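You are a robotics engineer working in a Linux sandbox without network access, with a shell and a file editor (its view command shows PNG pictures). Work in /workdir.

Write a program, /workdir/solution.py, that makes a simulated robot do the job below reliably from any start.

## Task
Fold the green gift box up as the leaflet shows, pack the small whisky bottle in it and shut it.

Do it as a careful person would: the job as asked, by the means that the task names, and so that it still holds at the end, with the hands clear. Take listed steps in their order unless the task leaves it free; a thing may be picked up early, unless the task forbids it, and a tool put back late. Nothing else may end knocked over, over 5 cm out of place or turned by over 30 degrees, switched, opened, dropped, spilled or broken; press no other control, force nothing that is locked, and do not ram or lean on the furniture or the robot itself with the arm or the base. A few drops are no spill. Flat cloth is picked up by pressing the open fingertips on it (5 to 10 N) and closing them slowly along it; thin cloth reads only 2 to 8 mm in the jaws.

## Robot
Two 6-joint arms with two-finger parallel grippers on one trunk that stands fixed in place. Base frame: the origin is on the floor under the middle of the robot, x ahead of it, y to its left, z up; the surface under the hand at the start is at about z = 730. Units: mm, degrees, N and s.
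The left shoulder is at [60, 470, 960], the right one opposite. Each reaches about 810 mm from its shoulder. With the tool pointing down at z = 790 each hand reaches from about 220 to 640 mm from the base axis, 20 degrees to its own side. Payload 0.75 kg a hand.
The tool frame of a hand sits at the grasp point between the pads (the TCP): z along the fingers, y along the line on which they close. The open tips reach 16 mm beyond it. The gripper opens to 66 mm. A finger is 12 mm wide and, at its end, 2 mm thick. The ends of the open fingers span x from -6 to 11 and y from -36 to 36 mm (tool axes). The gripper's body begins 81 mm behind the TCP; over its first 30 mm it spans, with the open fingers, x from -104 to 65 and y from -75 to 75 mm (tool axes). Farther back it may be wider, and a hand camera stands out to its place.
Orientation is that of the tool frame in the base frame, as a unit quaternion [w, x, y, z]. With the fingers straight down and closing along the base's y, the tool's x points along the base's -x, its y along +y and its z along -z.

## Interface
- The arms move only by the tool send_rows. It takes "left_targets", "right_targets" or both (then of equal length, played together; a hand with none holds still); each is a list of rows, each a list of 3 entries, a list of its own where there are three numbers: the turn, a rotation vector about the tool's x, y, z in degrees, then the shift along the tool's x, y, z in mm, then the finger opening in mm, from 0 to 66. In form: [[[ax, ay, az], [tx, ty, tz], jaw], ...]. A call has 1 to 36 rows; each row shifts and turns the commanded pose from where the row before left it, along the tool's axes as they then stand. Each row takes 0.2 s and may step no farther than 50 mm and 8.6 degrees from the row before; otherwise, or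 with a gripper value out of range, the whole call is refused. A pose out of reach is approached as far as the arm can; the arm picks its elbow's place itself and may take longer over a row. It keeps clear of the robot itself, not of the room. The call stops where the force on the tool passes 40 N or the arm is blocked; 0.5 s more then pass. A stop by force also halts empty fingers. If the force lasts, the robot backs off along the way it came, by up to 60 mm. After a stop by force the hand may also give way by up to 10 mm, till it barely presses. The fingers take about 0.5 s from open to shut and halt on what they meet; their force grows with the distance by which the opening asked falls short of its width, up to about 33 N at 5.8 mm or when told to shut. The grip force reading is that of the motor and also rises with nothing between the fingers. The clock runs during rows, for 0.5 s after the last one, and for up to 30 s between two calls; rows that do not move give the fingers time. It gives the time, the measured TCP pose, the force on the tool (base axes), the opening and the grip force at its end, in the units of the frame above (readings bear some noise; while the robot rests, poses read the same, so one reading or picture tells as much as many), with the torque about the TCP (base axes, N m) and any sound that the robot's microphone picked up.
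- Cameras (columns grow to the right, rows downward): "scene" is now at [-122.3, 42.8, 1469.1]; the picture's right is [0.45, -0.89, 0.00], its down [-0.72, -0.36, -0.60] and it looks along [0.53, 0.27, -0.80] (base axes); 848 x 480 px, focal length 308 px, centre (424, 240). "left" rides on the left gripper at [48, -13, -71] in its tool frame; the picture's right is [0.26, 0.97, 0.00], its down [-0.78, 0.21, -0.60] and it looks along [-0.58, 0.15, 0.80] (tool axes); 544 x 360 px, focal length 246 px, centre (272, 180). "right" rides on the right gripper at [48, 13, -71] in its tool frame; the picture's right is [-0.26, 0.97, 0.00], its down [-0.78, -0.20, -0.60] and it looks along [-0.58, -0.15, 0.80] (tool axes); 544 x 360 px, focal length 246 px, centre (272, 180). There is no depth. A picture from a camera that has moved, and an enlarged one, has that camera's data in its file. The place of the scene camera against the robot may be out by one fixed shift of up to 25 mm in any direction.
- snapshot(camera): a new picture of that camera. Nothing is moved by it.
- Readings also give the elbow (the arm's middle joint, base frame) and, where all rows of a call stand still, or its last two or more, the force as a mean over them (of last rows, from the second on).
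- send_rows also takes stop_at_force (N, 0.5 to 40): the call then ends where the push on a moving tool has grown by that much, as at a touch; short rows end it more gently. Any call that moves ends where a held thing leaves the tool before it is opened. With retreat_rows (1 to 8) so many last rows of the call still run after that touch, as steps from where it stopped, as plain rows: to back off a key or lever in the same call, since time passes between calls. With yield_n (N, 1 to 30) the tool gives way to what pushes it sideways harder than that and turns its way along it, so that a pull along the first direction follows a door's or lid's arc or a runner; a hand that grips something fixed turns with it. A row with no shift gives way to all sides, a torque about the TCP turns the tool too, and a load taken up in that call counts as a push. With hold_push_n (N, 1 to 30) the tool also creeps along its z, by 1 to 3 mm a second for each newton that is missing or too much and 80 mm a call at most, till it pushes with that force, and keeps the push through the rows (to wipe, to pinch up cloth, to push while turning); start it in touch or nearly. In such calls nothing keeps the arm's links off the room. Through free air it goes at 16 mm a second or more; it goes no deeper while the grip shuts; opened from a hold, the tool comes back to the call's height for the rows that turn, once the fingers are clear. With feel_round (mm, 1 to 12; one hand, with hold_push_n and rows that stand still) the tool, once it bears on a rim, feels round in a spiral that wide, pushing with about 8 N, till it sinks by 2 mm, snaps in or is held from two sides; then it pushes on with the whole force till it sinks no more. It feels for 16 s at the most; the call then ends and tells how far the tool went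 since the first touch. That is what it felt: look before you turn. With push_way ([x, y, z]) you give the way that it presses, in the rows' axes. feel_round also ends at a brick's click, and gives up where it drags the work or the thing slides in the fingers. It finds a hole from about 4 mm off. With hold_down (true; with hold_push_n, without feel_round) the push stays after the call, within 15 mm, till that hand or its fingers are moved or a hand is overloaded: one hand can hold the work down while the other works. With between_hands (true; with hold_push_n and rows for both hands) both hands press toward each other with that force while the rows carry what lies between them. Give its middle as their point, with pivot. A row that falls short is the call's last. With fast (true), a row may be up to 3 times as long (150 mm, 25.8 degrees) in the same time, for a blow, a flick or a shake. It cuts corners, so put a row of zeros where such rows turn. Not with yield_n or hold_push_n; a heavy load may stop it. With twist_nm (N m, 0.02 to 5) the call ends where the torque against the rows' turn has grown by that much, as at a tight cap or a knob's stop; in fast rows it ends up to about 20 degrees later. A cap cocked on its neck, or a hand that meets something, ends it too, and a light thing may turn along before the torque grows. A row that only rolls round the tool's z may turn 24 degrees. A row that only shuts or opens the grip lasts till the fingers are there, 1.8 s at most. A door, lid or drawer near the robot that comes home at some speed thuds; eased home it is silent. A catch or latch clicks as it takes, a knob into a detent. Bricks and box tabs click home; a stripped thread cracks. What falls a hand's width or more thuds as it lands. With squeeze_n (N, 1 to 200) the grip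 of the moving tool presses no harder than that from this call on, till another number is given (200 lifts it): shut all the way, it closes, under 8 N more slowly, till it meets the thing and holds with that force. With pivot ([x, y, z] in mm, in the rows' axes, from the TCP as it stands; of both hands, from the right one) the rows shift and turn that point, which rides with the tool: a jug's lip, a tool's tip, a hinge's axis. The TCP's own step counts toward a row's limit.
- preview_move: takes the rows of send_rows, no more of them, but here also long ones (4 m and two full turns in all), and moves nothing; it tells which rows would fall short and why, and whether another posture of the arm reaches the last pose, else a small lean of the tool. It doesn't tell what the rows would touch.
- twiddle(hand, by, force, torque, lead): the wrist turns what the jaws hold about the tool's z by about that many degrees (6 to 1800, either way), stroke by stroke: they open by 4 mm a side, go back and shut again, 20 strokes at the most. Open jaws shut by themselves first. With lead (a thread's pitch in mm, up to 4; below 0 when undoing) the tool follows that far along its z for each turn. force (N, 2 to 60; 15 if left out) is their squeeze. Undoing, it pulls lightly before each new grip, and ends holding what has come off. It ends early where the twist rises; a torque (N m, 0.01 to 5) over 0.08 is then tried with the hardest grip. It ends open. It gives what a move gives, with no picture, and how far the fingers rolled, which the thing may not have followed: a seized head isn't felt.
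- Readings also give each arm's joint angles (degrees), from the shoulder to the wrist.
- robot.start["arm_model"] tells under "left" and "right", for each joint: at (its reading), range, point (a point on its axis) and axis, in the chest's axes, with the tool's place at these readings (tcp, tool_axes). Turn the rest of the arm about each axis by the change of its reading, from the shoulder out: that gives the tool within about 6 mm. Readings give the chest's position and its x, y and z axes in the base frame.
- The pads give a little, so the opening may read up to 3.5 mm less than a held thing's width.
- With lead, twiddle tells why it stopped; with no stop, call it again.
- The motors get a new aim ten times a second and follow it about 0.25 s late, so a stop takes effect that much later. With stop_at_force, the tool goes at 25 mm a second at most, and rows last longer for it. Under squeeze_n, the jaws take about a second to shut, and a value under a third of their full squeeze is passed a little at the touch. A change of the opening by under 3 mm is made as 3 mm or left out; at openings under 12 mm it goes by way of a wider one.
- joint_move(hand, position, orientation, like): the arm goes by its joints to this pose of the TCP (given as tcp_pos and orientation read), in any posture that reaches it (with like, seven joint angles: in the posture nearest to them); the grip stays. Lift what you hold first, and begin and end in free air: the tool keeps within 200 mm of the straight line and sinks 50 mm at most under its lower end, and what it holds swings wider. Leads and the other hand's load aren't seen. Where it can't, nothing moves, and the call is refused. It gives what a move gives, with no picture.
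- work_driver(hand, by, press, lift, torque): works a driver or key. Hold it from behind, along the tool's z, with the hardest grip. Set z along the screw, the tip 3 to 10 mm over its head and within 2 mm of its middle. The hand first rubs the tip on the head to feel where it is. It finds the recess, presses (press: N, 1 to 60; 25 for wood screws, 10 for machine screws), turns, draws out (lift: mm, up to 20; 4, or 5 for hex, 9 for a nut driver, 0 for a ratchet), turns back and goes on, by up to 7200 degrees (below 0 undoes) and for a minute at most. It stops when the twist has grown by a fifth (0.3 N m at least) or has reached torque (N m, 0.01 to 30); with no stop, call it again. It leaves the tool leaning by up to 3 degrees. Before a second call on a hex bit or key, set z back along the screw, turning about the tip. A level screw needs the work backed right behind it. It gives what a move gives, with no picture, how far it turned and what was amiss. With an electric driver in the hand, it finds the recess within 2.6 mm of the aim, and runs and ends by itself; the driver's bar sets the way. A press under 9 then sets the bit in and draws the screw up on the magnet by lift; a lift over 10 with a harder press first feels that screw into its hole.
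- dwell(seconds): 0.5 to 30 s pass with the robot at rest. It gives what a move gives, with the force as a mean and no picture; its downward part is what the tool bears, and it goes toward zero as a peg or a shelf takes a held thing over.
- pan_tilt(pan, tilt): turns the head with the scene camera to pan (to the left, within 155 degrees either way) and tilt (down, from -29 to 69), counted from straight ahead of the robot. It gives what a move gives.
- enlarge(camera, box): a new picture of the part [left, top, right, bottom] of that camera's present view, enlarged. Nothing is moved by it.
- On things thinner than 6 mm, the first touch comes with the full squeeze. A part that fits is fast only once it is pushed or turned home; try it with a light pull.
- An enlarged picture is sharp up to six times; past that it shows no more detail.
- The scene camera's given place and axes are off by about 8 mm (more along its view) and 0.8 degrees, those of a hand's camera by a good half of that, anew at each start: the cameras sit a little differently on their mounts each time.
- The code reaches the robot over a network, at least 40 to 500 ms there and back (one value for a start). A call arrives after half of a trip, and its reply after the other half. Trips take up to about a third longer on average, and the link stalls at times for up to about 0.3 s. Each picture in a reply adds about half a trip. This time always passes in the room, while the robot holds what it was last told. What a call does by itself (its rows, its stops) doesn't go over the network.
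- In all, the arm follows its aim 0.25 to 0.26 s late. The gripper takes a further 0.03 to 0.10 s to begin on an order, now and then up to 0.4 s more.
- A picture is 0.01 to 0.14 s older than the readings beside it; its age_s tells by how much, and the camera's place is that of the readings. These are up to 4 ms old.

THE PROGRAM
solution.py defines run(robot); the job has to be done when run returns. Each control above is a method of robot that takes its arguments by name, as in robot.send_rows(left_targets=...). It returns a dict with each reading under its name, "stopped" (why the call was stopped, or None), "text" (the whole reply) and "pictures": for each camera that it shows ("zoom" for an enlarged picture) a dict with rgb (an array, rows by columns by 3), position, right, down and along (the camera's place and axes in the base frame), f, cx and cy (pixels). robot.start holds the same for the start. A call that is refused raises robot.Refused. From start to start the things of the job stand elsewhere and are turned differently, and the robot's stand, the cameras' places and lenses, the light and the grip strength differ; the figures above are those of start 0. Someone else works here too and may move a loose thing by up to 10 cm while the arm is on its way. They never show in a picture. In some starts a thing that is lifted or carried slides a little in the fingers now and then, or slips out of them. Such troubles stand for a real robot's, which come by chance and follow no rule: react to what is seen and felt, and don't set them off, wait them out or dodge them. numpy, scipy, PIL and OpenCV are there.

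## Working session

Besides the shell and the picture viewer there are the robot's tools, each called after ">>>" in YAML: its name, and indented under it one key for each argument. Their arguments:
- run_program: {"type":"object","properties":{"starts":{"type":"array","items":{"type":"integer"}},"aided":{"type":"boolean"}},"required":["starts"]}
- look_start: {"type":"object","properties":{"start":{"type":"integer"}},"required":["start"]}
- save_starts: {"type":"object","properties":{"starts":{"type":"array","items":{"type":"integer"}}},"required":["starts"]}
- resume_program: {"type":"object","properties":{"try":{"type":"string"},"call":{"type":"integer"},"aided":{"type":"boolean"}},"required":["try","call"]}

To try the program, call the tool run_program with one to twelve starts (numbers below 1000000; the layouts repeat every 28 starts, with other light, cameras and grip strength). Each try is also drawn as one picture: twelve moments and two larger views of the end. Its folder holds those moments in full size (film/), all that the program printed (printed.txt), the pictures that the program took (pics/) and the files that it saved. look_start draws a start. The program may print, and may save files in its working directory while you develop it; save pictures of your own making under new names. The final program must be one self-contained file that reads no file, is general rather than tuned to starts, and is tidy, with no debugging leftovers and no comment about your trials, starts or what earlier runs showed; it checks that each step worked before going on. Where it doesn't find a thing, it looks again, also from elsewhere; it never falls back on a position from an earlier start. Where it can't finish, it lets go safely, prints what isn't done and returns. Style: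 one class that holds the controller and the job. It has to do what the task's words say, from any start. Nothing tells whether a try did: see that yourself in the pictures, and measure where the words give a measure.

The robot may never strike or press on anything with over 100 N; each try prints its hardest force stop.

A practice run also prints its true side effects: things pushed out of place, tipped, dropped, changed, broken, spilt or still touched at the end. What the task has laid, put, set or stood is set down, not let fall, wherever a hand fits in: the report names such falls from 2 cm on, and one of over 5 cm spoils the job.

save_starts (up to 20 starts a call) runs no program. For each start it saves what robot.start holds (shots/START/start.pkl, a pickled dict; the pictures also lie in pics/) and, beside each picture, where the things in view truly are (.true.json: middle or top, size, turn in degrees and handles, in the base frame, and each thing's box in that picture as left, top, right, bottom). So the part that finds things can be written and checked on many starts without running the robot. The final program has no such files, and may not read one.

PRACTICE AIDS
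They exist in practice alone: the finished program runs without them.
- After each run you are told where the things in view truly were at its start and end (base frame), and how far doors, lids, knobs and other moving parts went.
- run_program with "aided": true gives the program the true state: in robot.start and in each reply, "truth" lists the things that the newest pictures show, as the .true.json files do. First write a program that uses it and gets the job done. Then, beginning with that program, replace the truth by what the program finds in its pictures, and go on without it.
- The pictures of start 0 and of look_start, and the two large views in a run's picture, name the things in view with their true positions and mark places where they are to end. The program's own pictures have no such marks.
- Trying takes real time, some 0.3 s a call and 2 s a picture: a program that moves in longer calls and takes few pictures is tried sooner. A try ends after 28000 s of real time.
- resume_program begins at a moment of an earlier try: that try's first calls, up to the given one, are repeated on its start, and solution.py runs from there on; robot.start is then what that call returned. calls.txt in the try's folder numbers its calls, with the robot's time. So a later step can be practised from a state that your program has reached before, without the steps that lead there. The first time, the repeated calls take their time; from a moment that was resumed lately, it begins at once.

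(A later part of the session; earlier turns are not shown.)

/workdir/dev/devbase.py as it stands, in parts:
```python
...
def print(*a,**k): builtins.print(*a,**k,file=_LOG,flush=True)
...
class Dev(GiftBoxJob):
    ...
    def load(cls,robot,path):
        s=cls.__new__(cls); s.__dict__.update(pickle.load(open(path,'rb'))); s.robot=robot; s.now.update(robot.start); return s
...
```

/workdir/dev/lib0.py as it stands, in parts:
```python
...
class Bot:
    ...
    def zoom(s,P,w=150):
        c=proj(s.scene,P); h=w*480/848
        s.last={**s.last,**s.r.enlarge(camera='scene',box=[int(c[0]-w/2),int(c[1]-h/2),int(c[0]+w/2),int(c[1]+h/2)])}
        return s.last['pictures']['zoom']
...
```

```bash
cd /workdir && cat src/60_lid.py dev/devbase.py dev/dry.py dev/s15.py build.sh dev/off.py
```

```text
    # ---------------------------------------------------------------- bottle and lid

    def on_lid(self, x, along, out, angle):
        """Point `along` mm from the lid's crease and `out` mm off its outer face."""
        return self.spot("lid", x, 93 + along, out, {"back": 90, "lid": angle})

    def fold_wing(self, hand, holder, gap):
        """Folds a wing in while the other hand holds the lid upright and presses the box on the table through it."""
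        side, rest = SIDE[hand], self.crease["lid"]
        grip, axes = self.on_lid(side * 28, 86, -CARD / 2, rest), self.aimed(35, 90 - side * 90)
        self.approach(holder, grip - 95 * axes[:, 2], axes, 30., grip)
        self.play({holder: self.line(holder, jaw=0.) * 4}, free=False)
        self.go(holder, self.on_lid(side * 28, 86, -CARD / 2, 0), push=-12 * UP, speed=5.); self.locate('held'); self.show(holder)
        sweep = [(23, -12), (23, -1), (22, 5), (19, 11), (14, 17), (7, 21), (-2, 22), (-14, 20)]
        leave = self.fold_flap(hand, self.on_lid(side * 72.6, 58, -CARD / 2, 0), self.way(side, 0, 0), self.way(0, -1, 0),
                               self.aimed(62, 90 + 90 * side), sweep, gap)
        self.peek('pinched', self.at(40*side,40,90),130)
        self.play({hand: leave}, free=False)
        self.withdraw(hand, (side * 25, 0, 8), (side * 40, 0, 30))
        self.go(holder, push=-UP)
        self.play({holder: self.line(holder, jaw=30.) * 3}, free=False)
        self.withdraw(holder, (-side * 20, 0, 30), (-side * 40, 0, 45))

    def fold_tuck(self, peak, back):
        """Takes the tuck flap by its edge, bends it forward to `peak` and the lid back, so that the bottle can go in."""
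        def place(lid, tuck, force=0.):
            point = self.spot("tuck", 28, 218, -CARD / 2, {"back": 90, "lid": lid, "tuck": tuck})
            axes = turn(self.way(lid + tuck, 0, 0)) @ self.aimed(np.interp(lid + tuck, [0, 28], [27, 5]), 180)
            return point, axes, 0., force * unit(self.at(28, 51, 20) - point)

        hand, begin = "right", (self.crease["lid"], self.crease["tuck"], 0)
        self.pinch("left", self.at(-78.4, -8, 26), self.aimed(48, 90), (-30, -50, 75), (0, -20, 35)); self.locate('held')
        self.pinch(hand, *place(*begin)[:2], (27, 0, 54)); self.show(hand)
        stages = [begin, (begin[0] + 4, 22, 1), (-15, 60, 2.5), (-45, peak - 10, 3.5), (back, peak, 3.5)]
        path = [place(*entry) for a, b in zip(stages, stages[1:]) for entry in np.linspace(a, b, 7)[1:]]
        for k in range(0, len(path), 3):
            self.play({hand: path[k:k + 3]}, free=False); self.show(hand,self.brief())
        self.peek('tuck', self.at(0,80,90),160)
        self.play({hand: [place(*entry) for entry in np.linspace(stages[-1], (.45 * back, .53 * peak, 0), 9)[1:]]}, free=False); self.show(hand,self.brief())
        self.crease.update(lid=.45 * back, tuck=.53 * peak)
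        self.release(hand, (3, -10, 22), (20, -25, 30))
        self.release("left", (0, -20, 35), (-40, -30, 40))

    def pack_bottle(self, middle, heading):
        """Takes the lying bottle across its width and lays it in the box."""
        hand, along = "left", turn([0, 0, heading])[:, 0]
        facing = self.box[2] + wrap(heading - self.box[2], 180.)
        grip = np.r_[middle[:2], TABLE + 5] - 14 * along
        self.approach(hand, grip + 110 * UP, lean(0, facing), 66., grip + 32 * UP)
        self.go(hand, grip, speed=6.); self.settle(hand); self.show(hand)
        self.play({hand: self.line(hand, jaw=0.) * 4}, free=False); self.show(hand)
        goal = self.at(-14 * np.cos(np.radians(heading - facing)), -2, 5 + CARD)
        self.play({hand: self.route(hand, dict(position=grip + 62 * UP, speed=10.),
                                    dict(position=goal + self.way(-150, 0, 60), axes=self.aimed(0, 0), speed=18.),
                                    dict(position=goal + 60 * UP, speed=15.))}, carrying=True)
        self.settle(hand); self.peek('over'); self.show(hand)
        self.go(hand, goal + 8 * UP, speed=7.); self.settle(hand); self.peek('near'); self.show(hand)
        self.go(hand, goal - 2 * UP, speed=3., free=False); self.peek('down'); self.show(hand)
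        self.play({hand: self.line(hand, jaw=66.) * 4}, free=False)
        self.withdraw(hand, (0, 0, 50), (-30, -10, 50))

    def shut_lid(self):
        """Swings the lid down under one finger while the other steers the tuck flap in behind the front wall."""
        hand, rest = "right", self.crease["tuck"]

        def swinging(lid, off=0.):
            """Path entry with the rear finger behind the lid's top."""
            axes = self.aimed(np.interp(lid, [-15, 45], [28, 0]), 180)
            tip = self.on_lid(0, 99.3, 1 + off, lid) + self.way(*turn([max(lid, 0), 0, 0]) @ [0, 0, -13])
            return tip + self.way(0, -28, 0), axes, 56., np.zeros(3)

        def steering(lid, tuck, force=0., off=0.):
            """Path entry with one fingertip on the lid and the other on the tuck flap."""
            angles = {"back": 90, "lid": lid, "tuck": tuck}
            upper, lower = self.on_lid(0, 78, 1, lid), self.spot("tuck", 0, 213, 1.5 + off, angles)
            across = self.local(upper) - self.local(lower)
            axes = turn(self.way(np.degrees(np.arctan2(across[2], across[1])), 0, 0)) @ self.aimed(0, 180)
            push = self.way(*fold(angles)["tuck"][0][:, 2]) * force - np.interp(lid, [57, 70], [2, 4.5]) * UP
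            return (upper + lower) / 2, axes, np.linalg.norm(across) - 1.5, push

        start, axes, jaw, _ = swinging(self.crease["lid"], 8)
        self.approach(hand, start - 80 * axes[:, 2], axes, jaw, start)
        path = [swinging(lid) for lid in np.linspace(self.crease["lid"], 54, 16)]
        for k in range(0, len(path), 4):
            self.play({hand: path[k:k + 4]}, free=False); self.show(hand,self.brief())
        self.crease["lid"] = 56; self.locate('half')
        self.hold("left", -6, 59, self.aimed(36, -28, 180), jaw=0., force=10., height=0.); self.locate('stop'); self.show('left')
        path = self.line(hand, *steering(57, rest, 0, 4)[:3], speed=6., ease=False)
        path += [steering(*entry) for entry in np.linspace((58, rest, 0), (61, 112, 3), 12)]
        path += [steering(lid, np.interp(lid, [68, 78], [112, 104]), 3) for lid in range(63, 79, 2)]
        for k in range(0, len(path), 4):
            self.play({hand: path[k:k + 4]}, free=False); self.show(hand,self.brief())
        self.bear(hand, -UP, within=2.); self.show(hand,self.brief())
        self.peek('in',self.at(0,0,50),130)
        _, axes, jaw, push = self.line(hand, push=self.arm[hand].push)[-1]
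        tilt, path = np.degrees(np.arccos(-axes[2, 2])), []
        for f, lid in zip(np.r_[np.linspace(.1, 1, 10), 1, 1, 1, 1], np.r_[np.linspace(77, 83, 10), 86, 89, 91, 92]):
            across = turn([tilt * (1 - f), 0, 0])
            position = self.on_lid(0, 78 + 8 * f, 1, lid) - self.way(*across[:, 1]) * (jaw + 10 * f) / 2
            path.append((position, turn(self.way(tilt * (1 - f), 0, 0)) @ self.aimed(0, 180), jaw + 10 * f,
                         push * max(1 - 2 * f, 0) + min(2 * f, 1) * (push[2] - (lid - 77) / 5) * UP))
        for k in range(0, len(path), 2):
            self.play({hand: path[k:k + 2]}, free=False); self.show(hand,self.brief())
        self.peek('pressed',self.at(0,0,50),130)
        self.crease["lid"] = 90
        self.withdraw(hand, (0, -8, 35), (0, -20, 40))
        self.withdraw("left", (-12, 15, 25), (-30, 10, 50))


import pickle, builtins, time
np.set_printoptions(precision=1,suppress=True,linewidth=200)
_LOG=open('log.txt','w')
def print(*a,**k): builtins.print(*a,**k,file=_LOG,flush=True)
SHORT={'front wall':'F','back wall':'B','lid':'lid','tuck flap':'tuck','left lid wing':'wL','right lid wing':'wR','left front ear':'efL','right front ear':'efR','left back ear':'ebL','right back ear':'ebR','left outer wall':'oL','right outer wall':'oR','left wall top':'tL','right wall top':'tR','left inner wall':'iL','right inner wall':'iR'}
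def _proj(p,P):
    d=np.array(P,float)-p['position']; z=d@p['along']
    return np.stack([p['cx']+p['f']*(d@p['right'])/z,p['cy']+p['f']*(d@p['down'])/z],-1)
class Dev(GiftBoxJob):
    scn=None; clicks=0
    def call(s,control,**a):
        r=super().call(control,**a); s.ncall=getattr(s,'ncall',0)+1
        if 'scene' in r.get('pictures',{}): s.scn=r['pictures']['scene']
        for l in r.get('text','').split('\n'):
            if any(w in l for w in('sound','click','thud','short','heard','crack','slid','clear')): print('  !!',l[:200])
        return r
    def tr(s):
        o={}
        for t in s.now.get('truth',[]):
            if 'now' in t and 'gift' in t['name']: o[SHORT[t['name'][15:]]]=round(t['now'],1 if abs(t['now'])<10 else None)
            elif t['name']=='green gift box': o['box']=(*t['centre'],t['yaw'],t['tilt'])
            elif 'whisky' in t['name']: o['bottle']=(*t['centre'],t['yaw'],t['tilt'])
        return o
    def brief(s,*keys):
        o=s.tr(); old=getattr(s,'_old',{}); s._old=o
        return ' '.join(f'{k}={v}' for k,v in sorted(o.items()) if k not in('box','bottle') and (k in keys or abs(v-old.get(k,v+9))>1.5))
    def peek(s,tag="",P=None,w=190):
        if s.scn is None: s.call('snapshot',camera='scene')
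        c=_proj(s.scn,s.at(0,0,30) if P is None else P); h=w*480/848
        s.call('enlarge',camera='scene',box=[int(c[0]-w/2),int(c[1]-h/2),int(c[0]+w/2),int(c[1]+h/2)])
        o=s.tr()
        if 'box' in o: o['box']=str(s.truepose())+(f" z{o['box'][2]} tilt{o['box'][4]}" if o['box'][4] else '')
        print(f'#{s.ncall}',tag,' '.join(f'{k}={o[k]}' for k in sorted(o) if o[k]!=0 and (k!='bottle' or getattr(s,'showb',0)))); return o
    def show(s,h,tag=''):
        R=turn([0,0,s.box[2]])
        print(f'#{s.ncall}',tag,h[0],'at',s.local(s.pose(h)[0]),'miss',s.miss(h)@R,'E',s.effort(h)@R,'w',s.now[h+'_grip_width'])
    def angles(s):
        return {t['name'][15:].replace(' wall top',' top').replace(' wall','').replace(' lid wing',' wing').replace(' flap',''):t['now'] for t in s.now.get('truth',[]) if 'now' in t and 'gift' in t['name']}
    def truepose(s):
        a=s.angles(); pl=fold(a); A=[];B=[]
        for t in s.now['truth']:
            if 'now' in t and 'gift' in t['name']:
                n=t['name'][15:].replace(' wall top',' top').replace(' wall','').replace(' lid wing',' wing').replace(' flap','')
                p=PANELS[n][0]; ok=True
                while p!='floor': ok&=p in a; p=PANELS[p][0]
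                if ok: A.append((pl[n][0]@[*PANELS[n][1],.8]+pl[n][1])[:2]); B.append(t['pivot'][:2])
        A=np.array(A)@[1,1j];B=np.array(B)@[1,1j]
        y=np.angle(((B-B.mean())*(A-A.mean()).conj()).sum()); c=B.mean()-np.exp(1j*y)*A.mean()
        return np.array([c.real,c.imag,np.degrees(y)])
    def truebox(s):
        s.box=s.truepose()+s.shift
    def save(s,name):
        pickle.dump({k:v for k,v in s.__dict__.items() if k not in('robot',)},open(f'state_{name}.pkl','wb')); print('saved',name,'at call',s.ncall)
    @classmethod
    def load(cls,robot,path):
        s=cls.__new__(cls); s.__dict__.update(pickle.load(open(path,'rb'))); s.robot=robot; s.now.update(robot.start); return s
def quiet(j):
    j.call('pan_tilt',pan=-120,tilt=-20); j.call('snapshot',camera='scene')
def locate(s,tag='',w=200):
    s.peek(tag,s.at(0,30,20),w); s.truebox()
Dev.locate=locate
def truebox(s):
    s.box=s.truepose()+s.shift; s.crease={**getattr(s,'crease',{}),**s.angles()}
Dev.truebox=truebox
def locate(s,tag='',w=220):
    s.peek(tag,s.at(0,30,getattr(s,'lookz',20)),w); s.truebox()
Dev.locate=locate
# dry run of solution.py on a kinematic mock; reports clearances.  usage: dry.py [start | runs/xxx/state_y.pkl]
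import sys,os,pickle,json,glob,numpy as np,builtins
from scipy.spatial.transform import Rotation as Rot
arg=sys.argv[1] if len(sys.argv)>1 else '15'
os.makedirs('/tmp/dry',exist_ok=True); src=open('/workdir/solution.py').read()
arg=os.path.abspath(arg) if not arg.isdigit() else arg
os.chdir('/tmp/dry'); G={'__name__':'sol'}; exec(compile(src,'solution.py','exec'),G)
sys.path.insert(0,'/workdir/dev'); from hand import *
class Mock:
    class Refused(Exception): pass
    def __init__(s):
        if arg.isdigit():
            s.start=pickle.load(open(f'/workdir/shots/{arg}/start.pkl','rb')); s.start['truth']=json.load(open(glob.glob(f'/workdir/shots/{arg}/pics/*scene.true.json')[0]))['things']; s.off={}
        else:
            st=pickle.load(open(arg,'rb')); s.start=dict(st['now']); s.start['pictures']={'scene':st['scn']}
        s.r=dict(s.start); s.n=0; s.t=0; s.pic=s.start['pictures']['scene']
        s.k=G['GiftBoxJob'].__new__(G['GiftBoxJob']); G['GiftBoxJob'].__init__(s.k,s)
        if not arg.isdigit():
            for h in s.k.arm: s.k.arm[h].sent=st['arm'][h].sent
        s.cmd={h:[a.sent[0]-16*a.sent[1][:,2],a.sent[1]] for h,a in s.k.arm.items()}; s.q={h:a.q for h,a in s.k.arm.items()}; s.jaw={h:s.r[h+'_grip_width'] for h in s.q}
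    def rep(s,**k):
        s.n+=1; return {**s.r,'stopped':None,'text':'','pictures':{},**k}
    def send_rows(s,**a):
        nr=max(len(v) for k,v in a.items() if k.endswith('targets')); assert nr<=36; w={}
        for i in range(nr):
            B={}
            for h in s.q:
                p,R=s.cmd[h]
                if h+'_targets' in a:
                    r=a[h+'_targets'][i]; assert np.linalg.norm(r[0])<=8.6 and np.linalg.norm(r[1])<=50 and 0<=r[2]<=66
                    p=p+R@r[1]; R=R@Rot.from_rotvec(np.radians(r[0])).as_matrix(); s.cmd[h]=[p,R]; s.jaw[h]=r[2]
                    s.q[h],m=s.k.solve(h,p+16*R[:,2],R,s.q[h]); w['reach '+h]=min(w.get('reach '+h,9),5-m if m>1 else 9)
                    x=Rot.from_matrix(R).as_quat(); q=s.q[h]
                    s.r.update({h+'_tcp_pos':p.tolist(),h+'_orientation':[x[3],*x[:3]],h+'_grip_width':r[2],h+'_joint angles':[*q[:2],0,*q[2:]]})
                tip=p+16*R[:,2]; tip[2]=max(tip[2],730)
                B[h]=(tip,R,s.jaw[h],s.k.chain(h,s.q[h])[2])
            job=G.get('JOB')
            if job is not None and getattr(job,'crease',None):
                pl=G['fold'](job.crease); P=[]
                for n in G['PANELS']:
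                    o=np.array(G['PANELS'][n][2],float); o=np.concatenate([np.linspace(u,v,8) for u,v in zip(o,np.roll(o,1,0))]); o=np.concatenate([o.mean(0)+(o-o.mean(0))*f for f in (1,.8,.6,.4,.2)])
                    P.append(np.c_[o,0*o[:,0]]@pl[n][0].T+pl[n][1])
                P=np.concatenate(P)@G['turn']([0,0,job.box[2]]).T+job.at(0,0,0)
                for h,(tip,R,jaw,_) in B.items(): w['lid '+h]=min(w.get('lid '+h,99),cKDTree(P).query(BODY[h]@R.T+tip)[0].min()-4)
            for h in B: w['sing '+h]=min(w.get('sing '+h,99),abs(s.q[h][4]))
            for k,v in clearances(B).items(): w[k]=min(w.get(k,999),v)
        s.t+=nr*.2+.6
        bad={k:round(float(v)) for k,v in w.items() if v<8}
        if bad: builtins.print('call',s.n+1,bad)
        return s.rep()
    def snapshot(s,camera): return s.rep(pictures={camera:s.pic})
    def enlarge(s,camera,box): return s.rep(pictures={'zoom':s.pic})
    def pan_tilt(s,**k): return s.rep()
    def dwell(s,**k): return s.rep()
G['Dev'].truebox=lambda s:None
_pk=G['Dev'].peek
G['Dev'].peek=lambda s,*a,**k:{**_pk(s,*a,**k),'F':90}
_row=G['GiftBoxJob'].row
def row(s,h,position,axes,jaw,push):
    G['JOB']=s; a=s.arm[h]; a.bias=a.bias*0; a.band=a.band*0; return _row(s,h,position,axes,jaw,push*0+1e-9*push)
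G['GiftBoxJob'].row=row
m=Mock(); G['run'](m); print('dry ok: calls',m.n,'time',round(m.t))
def setup15(robot):
    j=Dev(robot)
    j.arm['left'].offset=np.array([-1.12,-.19,.2,1.31,1.36,.2]); j.arm['right'].offset=np.array([.27,.11,-.1,1.03,-1.63,2.46])
    for h in HANDS: j.arm[h].goal=j.pose(h)
    j.box=np.array([384,-45.9,-82.73])
    j.call('pan_tilt',pan=-5,tilt=55)
    j.peek('start',w=200); j.shift=j.box-j.truepose()
    return j
L,R='left','right'
def hold(j,h,x,y,f=20,jaw=45,tilt=40,heading=None):
    ax=j.aimed(tilt,(0 if h==L else 180) if heading is None else heading,0)
    j.play({h:j.swing(h,j.at(x,y,70),ax,jaw)})
    j.go(h,j.at(x,y,14)); j.settle(h)
    j.go(h,j.at(x,y,1.6+6*np.sin(np.radians(tilt))),push=[0,0,-f],speed=4); j.show(h,'hold')
def pad(j,tilt,heading,roll,jaw):
    ax=j.aimed(tilt,heading,roll); yy=ax[:,1]*-np.sign(ax[2,1])
    return ax,yy*jaw/2
#!/bin/bash
# ./build.sh dev/exp.py  -> solution.py with dev helpers;  ./build.sh final -> clean program
cd /workdir
if [ "$1" = final ]; then cat src/*.py > solution.py; else cat $(ls src/*.py | grep -v 99_) dev/devbase.py "$@" > solution.py; fi
python3 -m py_compile solution.py
# offline access to the controller
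import pickle,glob,types,numpy as np
exec(''.join(open(f).read() for f in sorted(glob.glob('/workdir/src/*.py')) if '99_' not in f))
np.set_printoptions(precision=1,suppress=True,linewidth=200)
def offline(n=15):
    r=types.SimpleNamespace(start=pickle.load(open(f'/workdir/shots/{n}/start.pkl','rb')))
    return GiftBoxJob(r)
```

```bash
cd /workdir && cat dev/blank.py dev/t7.py dev/e2.py; cat /tmp/rect.py; ls shots/0 shots/0/pics; cat shots/0/pics/000_scene.json; cat shots/0/pics/*scene.true.json | head -c 2500
```

```text
HALF=np.array([(0,-81.4),(7.8,-84.6),(11,-92.4),(78.4,-92.4),(78.4,-91),(100.5,-89.5),(124.5,-75),(124.5,-56),(121,-52.5),(122.8,-51),(122.8,-48.5),(167,-45.5),
 (167,45.5),(122.8,48.5),(122.8,51),(121,52.5),(124.5,56),(124.5,75),(100.5,89.5),(78.4,91),(78.4,93),(72.6,93),(72.6,95),(81,98),(90.5,108),(105.3,135.5),(105.3,175.5),(72.6,187),(72.6,192.3),(67.8,192.3),(67.8,206),(65.5,216),(57,225.5),(46,228.7),(0,228.7)])
def outline(half=HALF,step=4.,minlen=8):
    P=np.r_[half,(half*[-1,1])[-2:0:-1]]; pts=[];nrm=[];idx=[]
    for i,(a,b) in enumerate(zip(P,np.roll(P,-1,0))):
        L=np.linalg.norm(b-a)
        if L<minlen: continue
        n=int(L/step); t=(np.arange(n)+.5)/n; t=t[(t*L>1.5)&((1-t)*L>1.5)]
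        pts+=list(a+t[:,None]*(b-a)); nrm+=[np.array([(b-a)[1],-(b-a)[0]])/L]*len(t); idx+=[i]*len(t)
    return np.array(pts),np.array(nrm),np.array(idx)
def greenness(rgb):
    f=cv2.GaussianBlur(rgb.astype('f4'),(0,0),.7)
    return (f[...,1]-f[...,0])/(f[...,1]+f[...,0]+8),f.max(-1)
def bil(im,uv): 
    return cv2.remap(im,(uv[...,0]-.5).astype('f4'),(uv[...,1]-.5).astype('f4'),cv2.INTER_LINEAR,borderValue=float('nan'))
def campose(p):
    U,_,V=np.linalg.svd(np.c_[p['right'],p['down'],p['along']]); return np.array(p['position'],float),U@V
def prj(c,R,p,P):
    d=(P-c)@R; return d[...,:2]/np.maximum(d[...,2:],5)*p['f']+[p['cx'],p['cy']]
def edges(g,v,uv,n,w):
    t=np.arange(-w-3,w+3.01,.5); S=uv[:,None]+n[:,None]*t[:,None]
    G=bil(g,S);V=bil(v,S)
    ins,out=G[:,:-12],G[:,12:]
    cross=(G[:,5:-7]>0)&(G[:,6:-6]<=0)&(ins>.06)&(out<-.03)&(V[:,12:]>.7*V[:,:-12])
    cost=np.where(cross,np.abs(t[6:-6]),1e9); k=cost.argmin(1); i=np.arange(len(k)); ok=cost[i,k]<1e8
    # refine on the steepest step
    a,b=G[i,k+5],G[i,k+6]
    return t[k+5]+.5*a/np.maximum(a-b,1e-6),ok
def pnp(p,box,half=HALF):
    from scipy.optimize import least_squares
    pts,nrm,idx=outline(half); y=np.radians(box[2]); Rb=np.array([[np.cos(y),-np.sin(y)],[np.sin(y),np.cos(y)]])
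    W=lambda a:np.c_[a@Rb.T+box[:2],np.full(len(a),731.)]
    P,P2=W(pts),W(pts+nrm*.5); g,v=greenness(p['rgb']); c0,R0=campose(p); x=np.zeros(6)
    f=lambda x,P:prj(c0+x[:3],Rot.from_rotvec(np.radians(x[3:])).as_matrix()@R0,p,P)
    for w in(30,30,20,12,6,3,3):
        uv=f(x,P); T=f(x,W(pts+np.c_[-nrm[:,1],nrm[:,0]]*.5))-uv; n=np.c_[T[:,1],-T[:,0]]; n/=np.linalg.norm(n,axis=1)[:,None]+1e-9
        n*=np.sign(((f(x,P2)-uv)*n).sum(1))[:,None]
        d,ok=edges(g,v,uv,n,w)
        tg=(uv+n*d[:,None])[ok]
        r=least_squares(lambda x:np.r_[((f(x,P[ok])-tg)*n[ok]).sum(1),x/[30,30,30,10,10,10]*w/3],x,loss='cauchy',f_scale=w/5); x=r.x
    res=r.fun[:-6]; cov=np.linalg.inv(r.jac.T@r.jac)
    return c0+x[:3],Rot.from_rotvec(np.radians(x[3:])).as_matrix()@R0,dict(n=ok.sum(),rms=np.median(np.abs(res)),sd=np.sqrt(np.diag(cov)),uv=f(x,P),ok=ok,tg=tg,idx=idx,pts=pts,nrm=nrm,x=x,res=res,n2=n)
import sys
from scipy.optimize import least_squares
for f in('lib0','kin','blank'): exec(open(f'dev/{f}.py').read().split('_LOG')[0])
np.set_printoptions(precision=2)
for run in sys.argv[1:]:
    D=pickle.load(open(f'/tmp/{run}.pkl','rb')); V=D['views']
    As={h:Arm(D['start']['arm_model'][h],np.array(D['start']['chest position'])) for h in('left','right')}
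    for v in V:
        h=v['h'];A=As[h]; v['p']=np.array(v['read'][h+'_tcp_pos']); v['Rt']=quat2R(v['read'][h+'_orientation'])
        v['q']=A.ik(v['p'],v['Rt'],np.array(v['read'][h+'_joint angles'])[A.J])[0]; c,R=campose(v['pic']); v['mc']=v['Rt'].T@(c-v['p']); v['mR']=v['Rt'].T@R
    def res(x):
        out=[]; y=np.radians(x[26]); Rb=np.array([[np.cos(y),-np.sin(y)],[np.sin(y),np.cos(y)]])
        for v in V:
            o=x[:12] if v['h']=='left' else x[12:24]; p,Rt,_,_=As[v['h']].chain(v['q']+o[:6]); i=v['info']
            c=p+Rt@(v['mc']+o[6:9]); Rc=Rt@Rot.from_rotvec(np.radians(o[9:])).as_matrix()@v['mR']
            P=np.c_[(i['pts']+i['nrm']*x[28])[i['ok']]@Rb.T+x[24:26],np.full(i['n'],731+x[27])]
            out.append(((prj(c,Rc,v['pic'],P)-i['tg'])*i['n2'][i['ok']]).sum(1)*.3)
        return np.r_[np.concatenate(out),x[:24]/np.tile([1,1,1,2,2,2,4,4,4,.4,.4,.4],2)]
    r=least_squares(res,np.r_[np.zeros(24),382,-50,-83,0,0],loss='soft_l1',f_scale=.2)
    print(run,'\n',r.x[:12].round(2).tolist(),'\n',r.x[12:24].round(2).tolist(),'\n',r.x[24:],np.median(abs(r.fun))/.3)
def run(robot):
    b=Bot(robot); rng=np.random.default_rng(int(robot.start['pictures']['scene']['f']*10))
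    box=[t for t in robot.start['truth'] if t['name']=='green gift box'][0]; c=np.array(box['centre'])
    out=dict(start={k:v for k,v in robot.start.items() if k!='pictures'},box=box,views=[])
    b.go('left',[330,380,1020],DOWN); b.go('right',[330,-380,1020],DOWN)
    b.head(0,56); out['scene']=b.zoom(c,260)
    for h in('right','left'):
        A=Arm(robot.start['arm_model'][h],np.array(robot.start['chest position'])); n=0; tries=0
        while n<20 and tries<4000:
            tries+=1
            q0=np.array(b.last[h+'_joint angles'])[A.J]
            R=tool(h,rng.uniform(0,45),-SG[h]*rng.uniform(0,130),rng.uniform(-130,130))
            tgt=c+[rng.uniform(-40,80),rng.uniform(-60,60),0]
            p=tgt-R@CAM[h][1]*rng.uniform(150,300)-R@CAM[h][0]
            if p[2]<790 or p[2]>900 or p[0]<280 or p[0]>500 or abs(p[1])>(130 if h=='left' else 250): continue
            if (R@CAM[h][1])[2]>-.55: continue
            if h=='left' and (p-80*R[:,2])[2]<920 and (p-80*R[:,2])[1]>80: continue
            rv=Rot.from_matrix(b.cmd[h][1].T@R).as_rotvec()
            if np.degrees(np.linalg.norm(rv))>100: continue
            q=q0; ok=True
            for f in np.linspace(.1,1,10):
                q,e=A.ik(b.cmd[h][0]*(1-f)+f*p,b.cmd[h][1]@Rot.from_rotvec(rv*f).as_matrix(),q)
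                if e>.5 or q[1]>66 or q[2]<14 or abs(q[5])>165 or abs(q[3])>120 or q[4]<15: ok=False;break
            if not ok: continue
            b.go(h,p,R,jaw=[66,0,30][n%3]); b.go(h); b.show(h); n+=1
            pic=b.snap(h)
            out['views'].append(dict(h=h,pic=pic,cmd=b.cmd[h],read={k:v for k,v in b.last.items() if k not in('pictures','truth','text')}))
        b.go(h,b.cmd[h][0]*[1,1,0]+[0,0,1000]);b.go(h,[330,SG[h]*380,1020],DOWN)
    pickle.dump(out,open('cal.pkl','wb'))
import pickle,numpy as np,cv2,sys
from PIL import Image
ims=[]
for n in range(int(sys.argv[1]),int(sys.argv[2])):
    s=pickle.load(open(f'shots/{n}/start.pkl','rb')); p=s['pictures']['scene']
    X,Y=np.meshgrid(np.arange(800,140,-3.),np.arange(620,-560,-3.),indexing='ij')
    d=np.stack([X,Y,0*X+730],-1)-p['position']; z=d@np.array(p['along'])
    u=p['cx']+p['f']*(d@np.array(p['right']))/z; v=p['cy']+p['f']*(d@np.array(p['down']))/z
    im=cv2.remap(p['rgb'],(u-.5).astype('f4'),(v-.5).astype('f4'),cv2.INTER_LINEAR).copy()
    for x in(200,400,600): cv2.line(im,(0,(800-x)//3),(8,(800-x)//3),(255,255,255))
    for y in(-300,0,300): cv2.line(im,((620-y)//3,212),((620-y)//3,220),(255,255,255))
    cv2.putText(im,str(n),(4,14),0,.5,(255,255,0)); ims.append(im)
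while len(ims)%4: ims.append(0*im)
Image.fromarray(np.vstack([np.hstack(ims[i:i+4]) for i in range(0,len(ims),4)])).save('/tmp/m.png')
shots/0:
pics
start.pkl

shots/0/pics:
000_left.json
000_left.png
000_left.true.json
000_right.json
000_right.png
000_right.true.json
000_scene.json
000_scene.png
000_scene.true.json
{"position": [-122.3, 42.8, 1469.1], "right": [0.4507, -0.8927, 0.0], "down": [-0.7167, -0.3619, -0.5962], "along": [0.5322, 0.2687, -0.8028], "f": 308.0, "cx": 424.0, "cy": 240.0, "age_s": 0.038}{"time_s": 0.0, "things": [{"name": "green gift box", "centre": [355.0, -67.0, 731.0], "size": [161.0, 102.0, 2.0], "yaw": -60.0, "tilt": 0, "foot_top_z": [730.0, 732.0], "box": [508, 274, 577, 311]}, {"name": "small whisky bottle", "centre": [421.0, 194.0, 796.0], "size": [58.0, 29.0, 132.0], "yaw": 76.0, "tilt": 0, "foot_top_z": [730.0, 862.0], "box": [452, 206, 474, 245]}, {"name": "green gift box inside", "top": [359.0, -65.0, 732.0], "size": [122.0, 76.0], "yaw": -60.0}, {"name": "green gift box right inner wall", "centre": [429.0, -195.0, 731.0], "handles": [[435.0, -206.0, 731.0]], "moves": "turns", "axis": [-0.87, -0.5, 0.0], "pivot": [419.0, -177.0, 731.0], "now": 0.0, "shut_open": [90.0, 0.0], "box": [581, 274, 609, 307]}, {"name": "green gift box right wall top", "centre": [418.0, -175.0, 731.0], "moves": "turns", "axis": [-0.87, -0.5, 0.0], "pivot": [416.0, -173.0, 731.0], "now": 0.0, "shut_open": [90.0, 0.0], "box": [580, 274, 594, 307]}, {"name": "green gift box right outer wall", "centre": [406.0, -155.0, 731.0], "moves": "turns", "axis": [-0.87, -0.5, 0.0], "pivot": [396.0, -137.0, 731.0], "now": -0.0, "shut_open": [90.0, 0.0], "box": [565, 273, 593, 308]}, {"name": "green gift box right front ear", "centre": [344.0, -188.0, 731.0], "handles": [[356.0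, -202.0, 731.0]], "moves": "turns", "axis": [-0.87, -0.5, 0.0], "pivot": [331.0, -171.0, 731.0], "now": -0.0, "shut_open": [90.0, 0.0], "box": [577, 308, 597, 323]}, {"name": "green gift box right back ear", "centre": [466.0, -118.0, 731.0], "handles": [[471.0, -136.0, 731.0]], "moves": "turns", "axis": [-0.87, -0.5, 0.0], "pivot": [457.0, -99.0, 731.0], "now": 0.0, "shut_open": [90.0, 0.0], "box": [560, 262, 579, 274]}, {"name": "green gift box front wall", "centre": [293.0, -102.0, 731.0], "moves": "turns", "axis": [-0.5, 0.87, 0.0], "pivot": [311.0, -92.0, 731.0], "now": 0.0, "shut_open": [90.0, 0.0], "box": [517, 308, 582, 326]}, {"name": "green gift box left inner wall", "centre": [282.0, 62.0, 731.0], "handles": [[275.0, 73.0, 731.0]], "moves": "turns", "axis": [0.87, 0.5, 0.0], "pivot": [292.0, 44.0, 731.0], "now": 0.0, "shut_open": [90.0, 0.0], "box": [476, 278, 498, 311]}, {"name": "green gift box left back ear", "centre": [367.0, 55.0, 731.0], "handles": [[355.0, 68.0, 731.0]], "moves": "turns", "axis": [0.87, 0.5, 0.0], "pivot": [379.0, 37.0, 731.0], "now": 0.0, "shut_open": [90.0, 0.0], "box": [490, 264, 508, 276]}, {"name": "green gift box left wall top", "centre": [293.0, 42.0, 7
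```

```bash
cd /workdir && python3 /tmp/rect.py 0 28 && cp /tmp/m.png /tmp/layouts.png; ls runs; ls runs/006_start15 runs/006_start15/pics | head -60; nproc; free -g
```

```text
003_start1
004_start1
005_start15
005_start43
006_start15
006_start43
007_start15
008_start15
009_start15
010_start15
011_start15
012_start15
013_start15
014_start15
015_start15
016_start15
017_start15
018_start15
019_start15
020_start15
021_start15
022_start15
023_start15
024_start15
025_start15
026_start15
027_start15
028_start15
029_start15
030_start15
031_start15
032_start15
033_start15
034_start15
035_start15
036_start15
037_start15
038_start15
039_start15
040_start15
041_start15
042_start15
043_start15
044_start15
045_start15
runs/006_start15:
cal.pkl
calls.txt
film
film.png
pics
printed.txt
solution.py

runs/006_start15/pics:
000_left.json
000_left.png
000_right.json
000_right.png
000_scene.json
000_scene.png
005_scene.json
005_scene.png
006_zoom.json
006_zoom.png
009_right.json
009_right.png
013_right.json
013_right.png
017_right.json
017_right.png
020_right.json
020_right.png
024_right.json
024_right.png
028_right.json
028_right.png
031_right.json
031_right.png
035_right.json
035_right.png
038_right.json
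038_right.png
042_right.json
042_right.png
046_right.json
046_right.png
049_right.json
049_right.png
053_right.json
053_right.png
056_right.json
056_right.png
060_right.json
060_right.png
064_right.json
064_right.png
067_right.json
067_right.png
071_right.json
071_right.png
075_right.json
075_right.png
079_right.json
079_right.png
2
               total        used        free      shared  buff/cache   available
Mem:               3           0           3           0           0           3
Swap:              0           0           0
```

View /tmp/layouts.png

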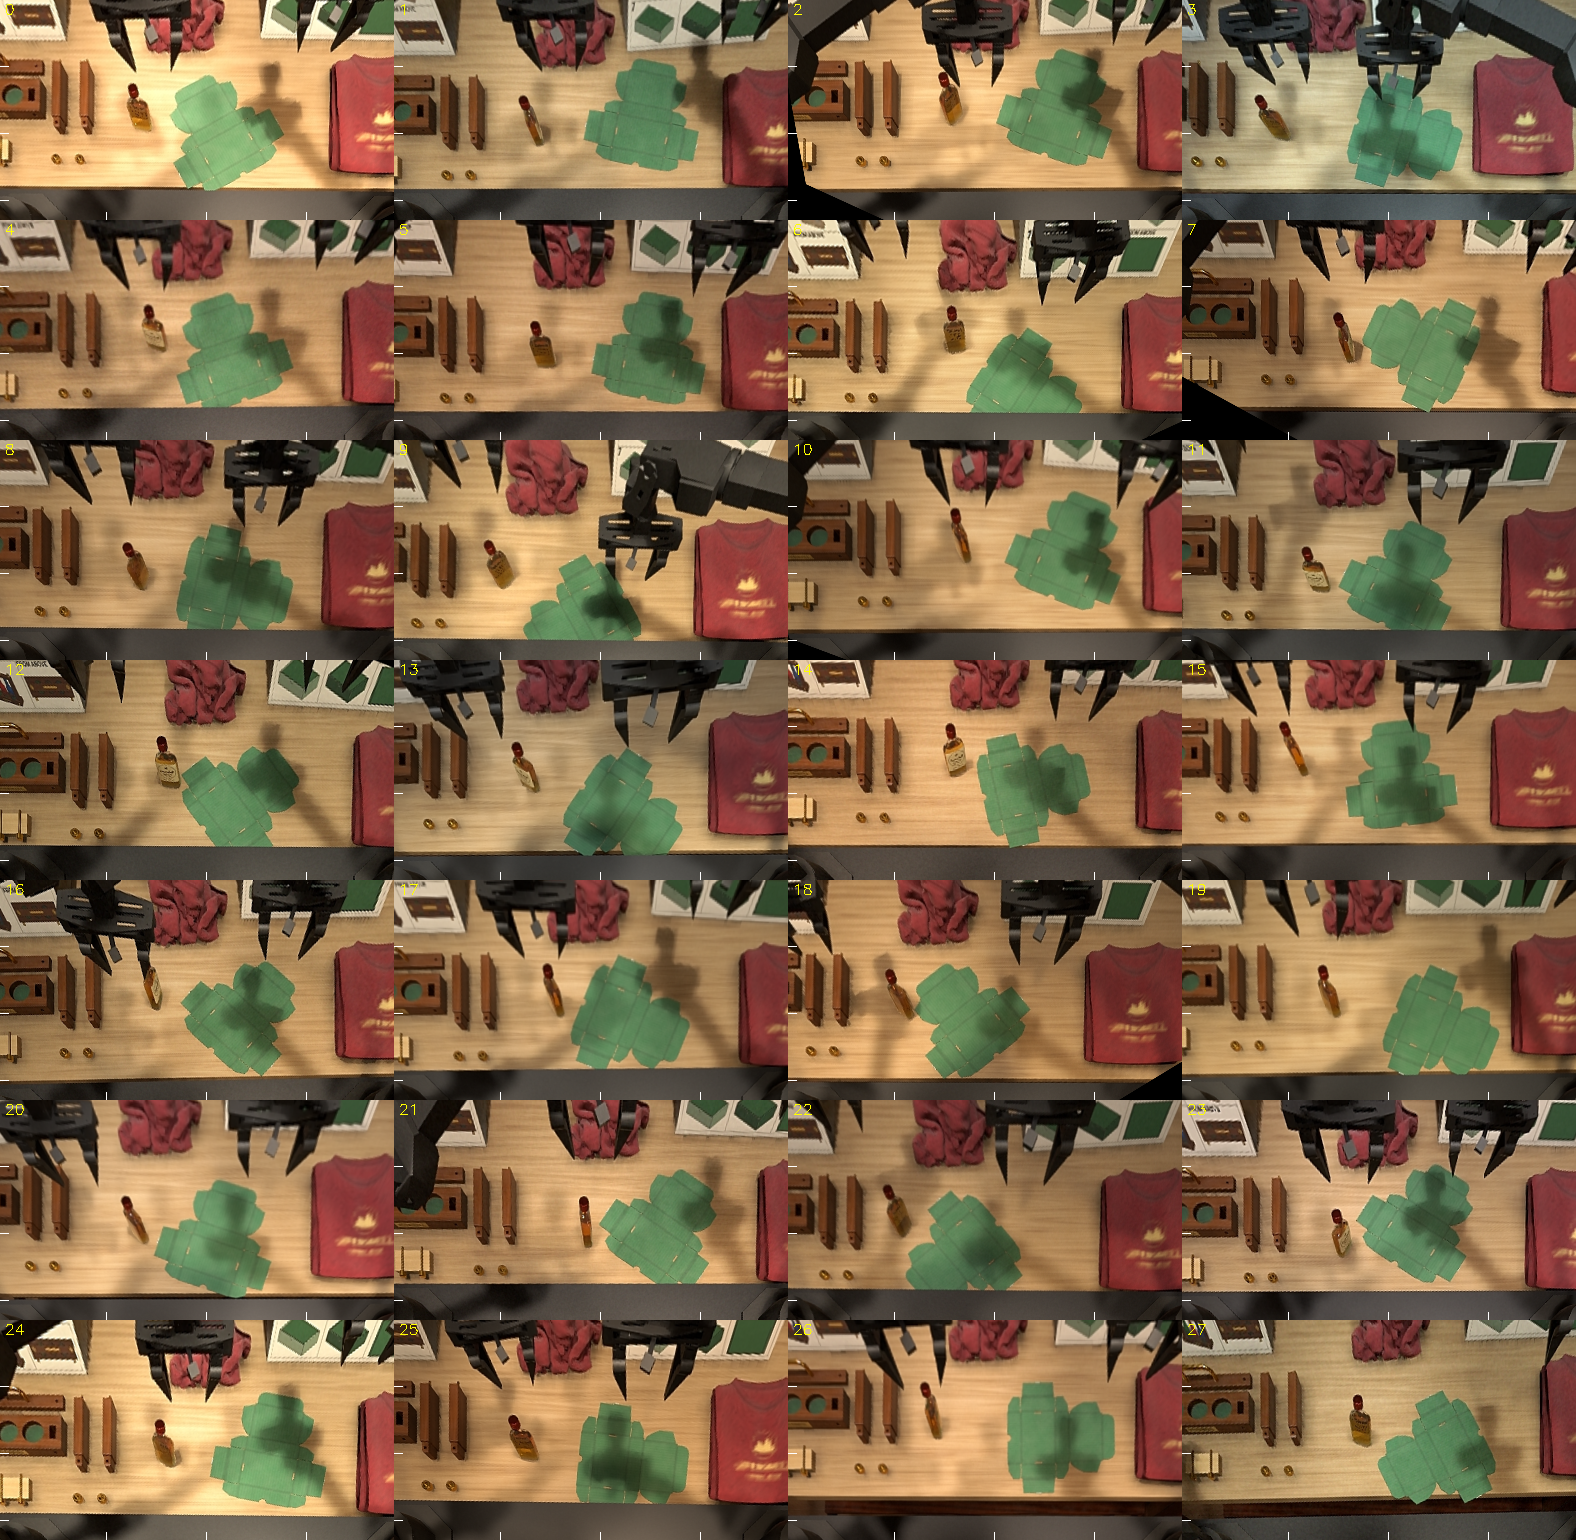

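```bash
cd /workdir && python3 - <<'E'
import json,glob
for n in range(28):
    T=json.load(open(glob.glob(f'shots/{n}/pics/*scene.true.json')[0]))['things']
    b=[t for t in T if t['name']=='green gift box'][0]; w=[t for t in T if 'whisky' in t['name']]
    print(n,b['centre'][:2],b['yaw'],'|',w[0]['centre'][:2] if w else None,w[0]['yaw'] if w else None)
E
ls runs/045_start15/pics | tail; ls runs/04*/pics/*zoom.png | wc -l; cat mz lf ll; cat dev/mont.py; cat dev/hand.py
```

```text
0 [355.0, -67.0] -60.0 | [421.0, 194.0] 76.0
1 [388.0, -128.0] -101.0 | [384.0, 184.0] 12.0
2 [421.0, -174.0] -109.0 | [451.0, 124.0] 140.0
3 [417.0, -8.0] 163.0 | [400.0, 302.0] 77.0
4 [329.0, -105.0] -72.0 | [407.0, 124.0] -108.0
5 [359.0, -151.0] -101.0 | [374.0, 157.0] 89.0
6 [323.0, -31.0] 147.0 | [423.0, 132.0] 97.0
7 [394.0, -163.0] -25.0 | [400.0, 105.0] 4.0
8 [353.0, -3.0] 168.0 | [360.0, 205.0] 161.0
9 [315.0, 14.0] 29.0 | [399.0, 293.0] 137.0
10 [414.0, -186.0] -112.0 | [459.0, 105.0] 29.0
11 [328.0, -4.0] -115.0 | [357.0, 220.0] -96.0
12 [342.0, -49.0] -142.0 | [422.0, 120.0] -96.0
13 [378.0, -26.0] 146.0 | [433.0, 203.0] -125.0
14 [403.0, -52.0] -167.0 | [463.0, 115.0] -65.0
15 [382.0, -50.0] -83.0 | [469.0, 257.0] 32.0
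16 [386.0, -105.0] -133.0 | [476.0, 121.0] -13.0
17 [391.0, -46.0] 157.0 | [408.0, 114.0] 30.0
18 [377.0, 49.0] -51.0 | [440.0, 269.0] 50.0
19 [386.0, -105.0] 157.0 | [426.0, 165.0] 41.0
20 [341.0, -32.0] -108.0 | [409.0, 181.0] 42.0
21 [348.0, -166.0] -125.0 | [363.0, 33.0] 7.0
22 [371.0, 53.0] 41.0 | [411.0, 267.0] 150.0
23 [386.0, -81.0] -123.0 | [355.0, 120.0] -29.0
24 [354.0, -158.0] -100.0 | [384.0, 145.0] 61.0
25 [347.0, -29.0] 175.0 | [361.0, 208.0] 83.0
26 [465.0, -133.0] -179.0 | [488.0, 171.0] 177.0
27 [431.0, -166.0] 26.0 | [455.0, 108.0] 71.0
504_zoom.json
504_zoom.png
513_zoom.json
513_zoom.png
520_zoom.json
520_zoom.png
523_zoom.json
523_zoom.png
525_scene.json
525_scene.png
49
#!/bin/bash
# mz N cols width : montage of the last N zoom pictures of the last run
rm -f /tmp/m.png; python3 /workdir/dev/mont.py ${2:-3} ${3:-520} $(ls $(ls -d /workdir/runs/* | tail -1)/pics/*zoom.png | tail -$1)
#!/bin/bash
./ll ${2:-200} | sed -E 's/ (eb|ef|i|o|t)[LR]=(8[6-9]|9[01])//g; s/ wL=0.2//; s/ [iot][LR]=-?0.[0-9]//g; s/ [FB]=(8[6-9]|9[01])//g' | tail -${1:-30}
#!/bin/bash
cat $(ls -d /workdir/runs/* | tail -1)/log.txt | tr -s ' ' | cut -c1-${1:-200}
import sys
from PIL import Image, ImageDraw
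def mont(files,out='/tmp/m.png',cols=2,w=848):
    ims=[Image.open(f).convert('RGB') for f in files]
    h=max(int(im.height*w/im.width) for im in ims)
    rows=(len(ims)+cols-1)//cols
    W=Image.new('RGB',(w*cols,h*rows))
    for i,im in enumerate(ims):
        im=im.resize((w,int(im.height*w/im.width)),Image.LANCZOS); ImageDraw.Draw(im).text((4,4),files[i].split('/')[-1],fill=(255,255,0))
        W.paste(im,((i%cols)*w,(i//cols)*h))
    W.save(out)
if __name__=='__main__':
    mont(sys.argv[3:],cols=int(sys.argv[1]),w=int(sys.argv[2]))
import numpy as np
from scipy.spatial import cKDTree
def _box(x0,x1,y0,y1,z0,z1,st=9):
    g=[np.linspace(a,b,int(np.ceil((b-a)/st))+1) for a,b in((x0,x1),(y0,y1),(z0,z1))]; P=np.stack(np.meshgrid(*g),-1).reshape(-1,3)
    return P[((P==[x0,y0,z0])|(P==[x1,y1,z1])).any(1)]
BODY={h:np.r_[_box(-32,32,-75,75,-125,-97),_box(-35,30,-35,35,-216,-125),_box(32,65,s*13-15,s*13+15,-125,-85),_box(-104,-35,-22,22,-158,-112)] for h,s in(('left',-1),('right',1))}
def fingers(jaw,d0=0):
    P=[]
    for d in np.arange(d0,98,5.):
        w=min(6+d*.345,30); t=min(1.8+d*.345,26)
        for x in np.linspace(-w,w,int(w/4)+2):
            for y in(0,t): P+=[(x,jaw/2+y,-d),(x,-jaw/2-y,-d)]
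    return np.array(P)
def cloud(h,tip,R,jaw,d0=0): return np.r_[fingers(jaw,d0),BODY[h]]@R.T+tip
def clearances(B):
    o={};C={}
    for h,(tip,R,jaw,pts) in B.items():
        C[h]=cloud(h,tip,R,jaw); b=BODY[h]@R.T+tip
        o['table '+h]=b[:,2].min()-730
        c=C[h]; o['plate '+h]=np.hypot(np.maximum(c[:,0]-187,0),np.maximum(np.maximum(c[:,2]-835,0),0)).min()
        o['tees '+h]=np.hypot(np.maximum(c[:,1]+TEE,0),np.maximum(c[:,2]-785,0)).min()
    o['hands']=cKDTree(C['left']).query(C['right'],distance_upper_bound=60)[0].min()
    return o
TEE=315
```

```bash
cd /workdir && for r in 026 029 030 031 033 036 041 042 045; do echo $r $(ls runs/${r}_start15/pics/*zoom.png | xargs -n1 basename | sed 's/_zoom.png//' | tr '\n' ' '); done; cat runs/045_start15/pics/$(ls runs/045_start15/pics | grep zoom.json | tail -1); python3 -c "
import cv2,glob
print(cv2.imread(sorted(glob.glob('runs/045_start15/pics/*zoom.png'))[-1]).shape)"
```

```text
026 028 037 067 077 081 083 085 088 095 097 103 110 112 114 116 119 124 132 134 136 141
029 116 122 130 132 134 136 139 141 147 152
030 153 174 182 199 202 221 229 235 249 252
031 231 238 257 259 279 287
033 290 298 306 308 323 330
036 332 340 347 350 369 371
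041 371 372 380 392 400 408 419 427 449 458
042 428 434 447 456 472 475 478 482
045 484 494 497 504 513 520 523
{"position": [-114.9, -8.2, 1466.6], "right": [-0.0883, -0.9961, 0.0], "down": [-0.8157, 0.0723, -0.5739], "along": [0.5716, -0.0507, -0.8189], "f": 2437.1, "cx": 580.6, "cy": 439.0, "age_s": 0.121}(480, 848, 3)
```

```bash
cd /workdir && python3 dev/mont.py 3 560 runs/026_start15/pics/{028,067,141}_zoom.png runs/029_start15/pics/{122,152}_zoom.png runs/030_start15/pics/{174,252}_zoom.png runs/031_start15/pics/287_zoom.png runs/033_start15/pics/{308,330}_zoom.png runs/036_start15/pics/371_zoom.png runs/041_start15/pics/{380,458}_zoom.png runs/042_start15/pics/{456,482}_zoom.png runs/045_start15/pics/{494,497,523}_zoom.png
```

```text
(no output)
```

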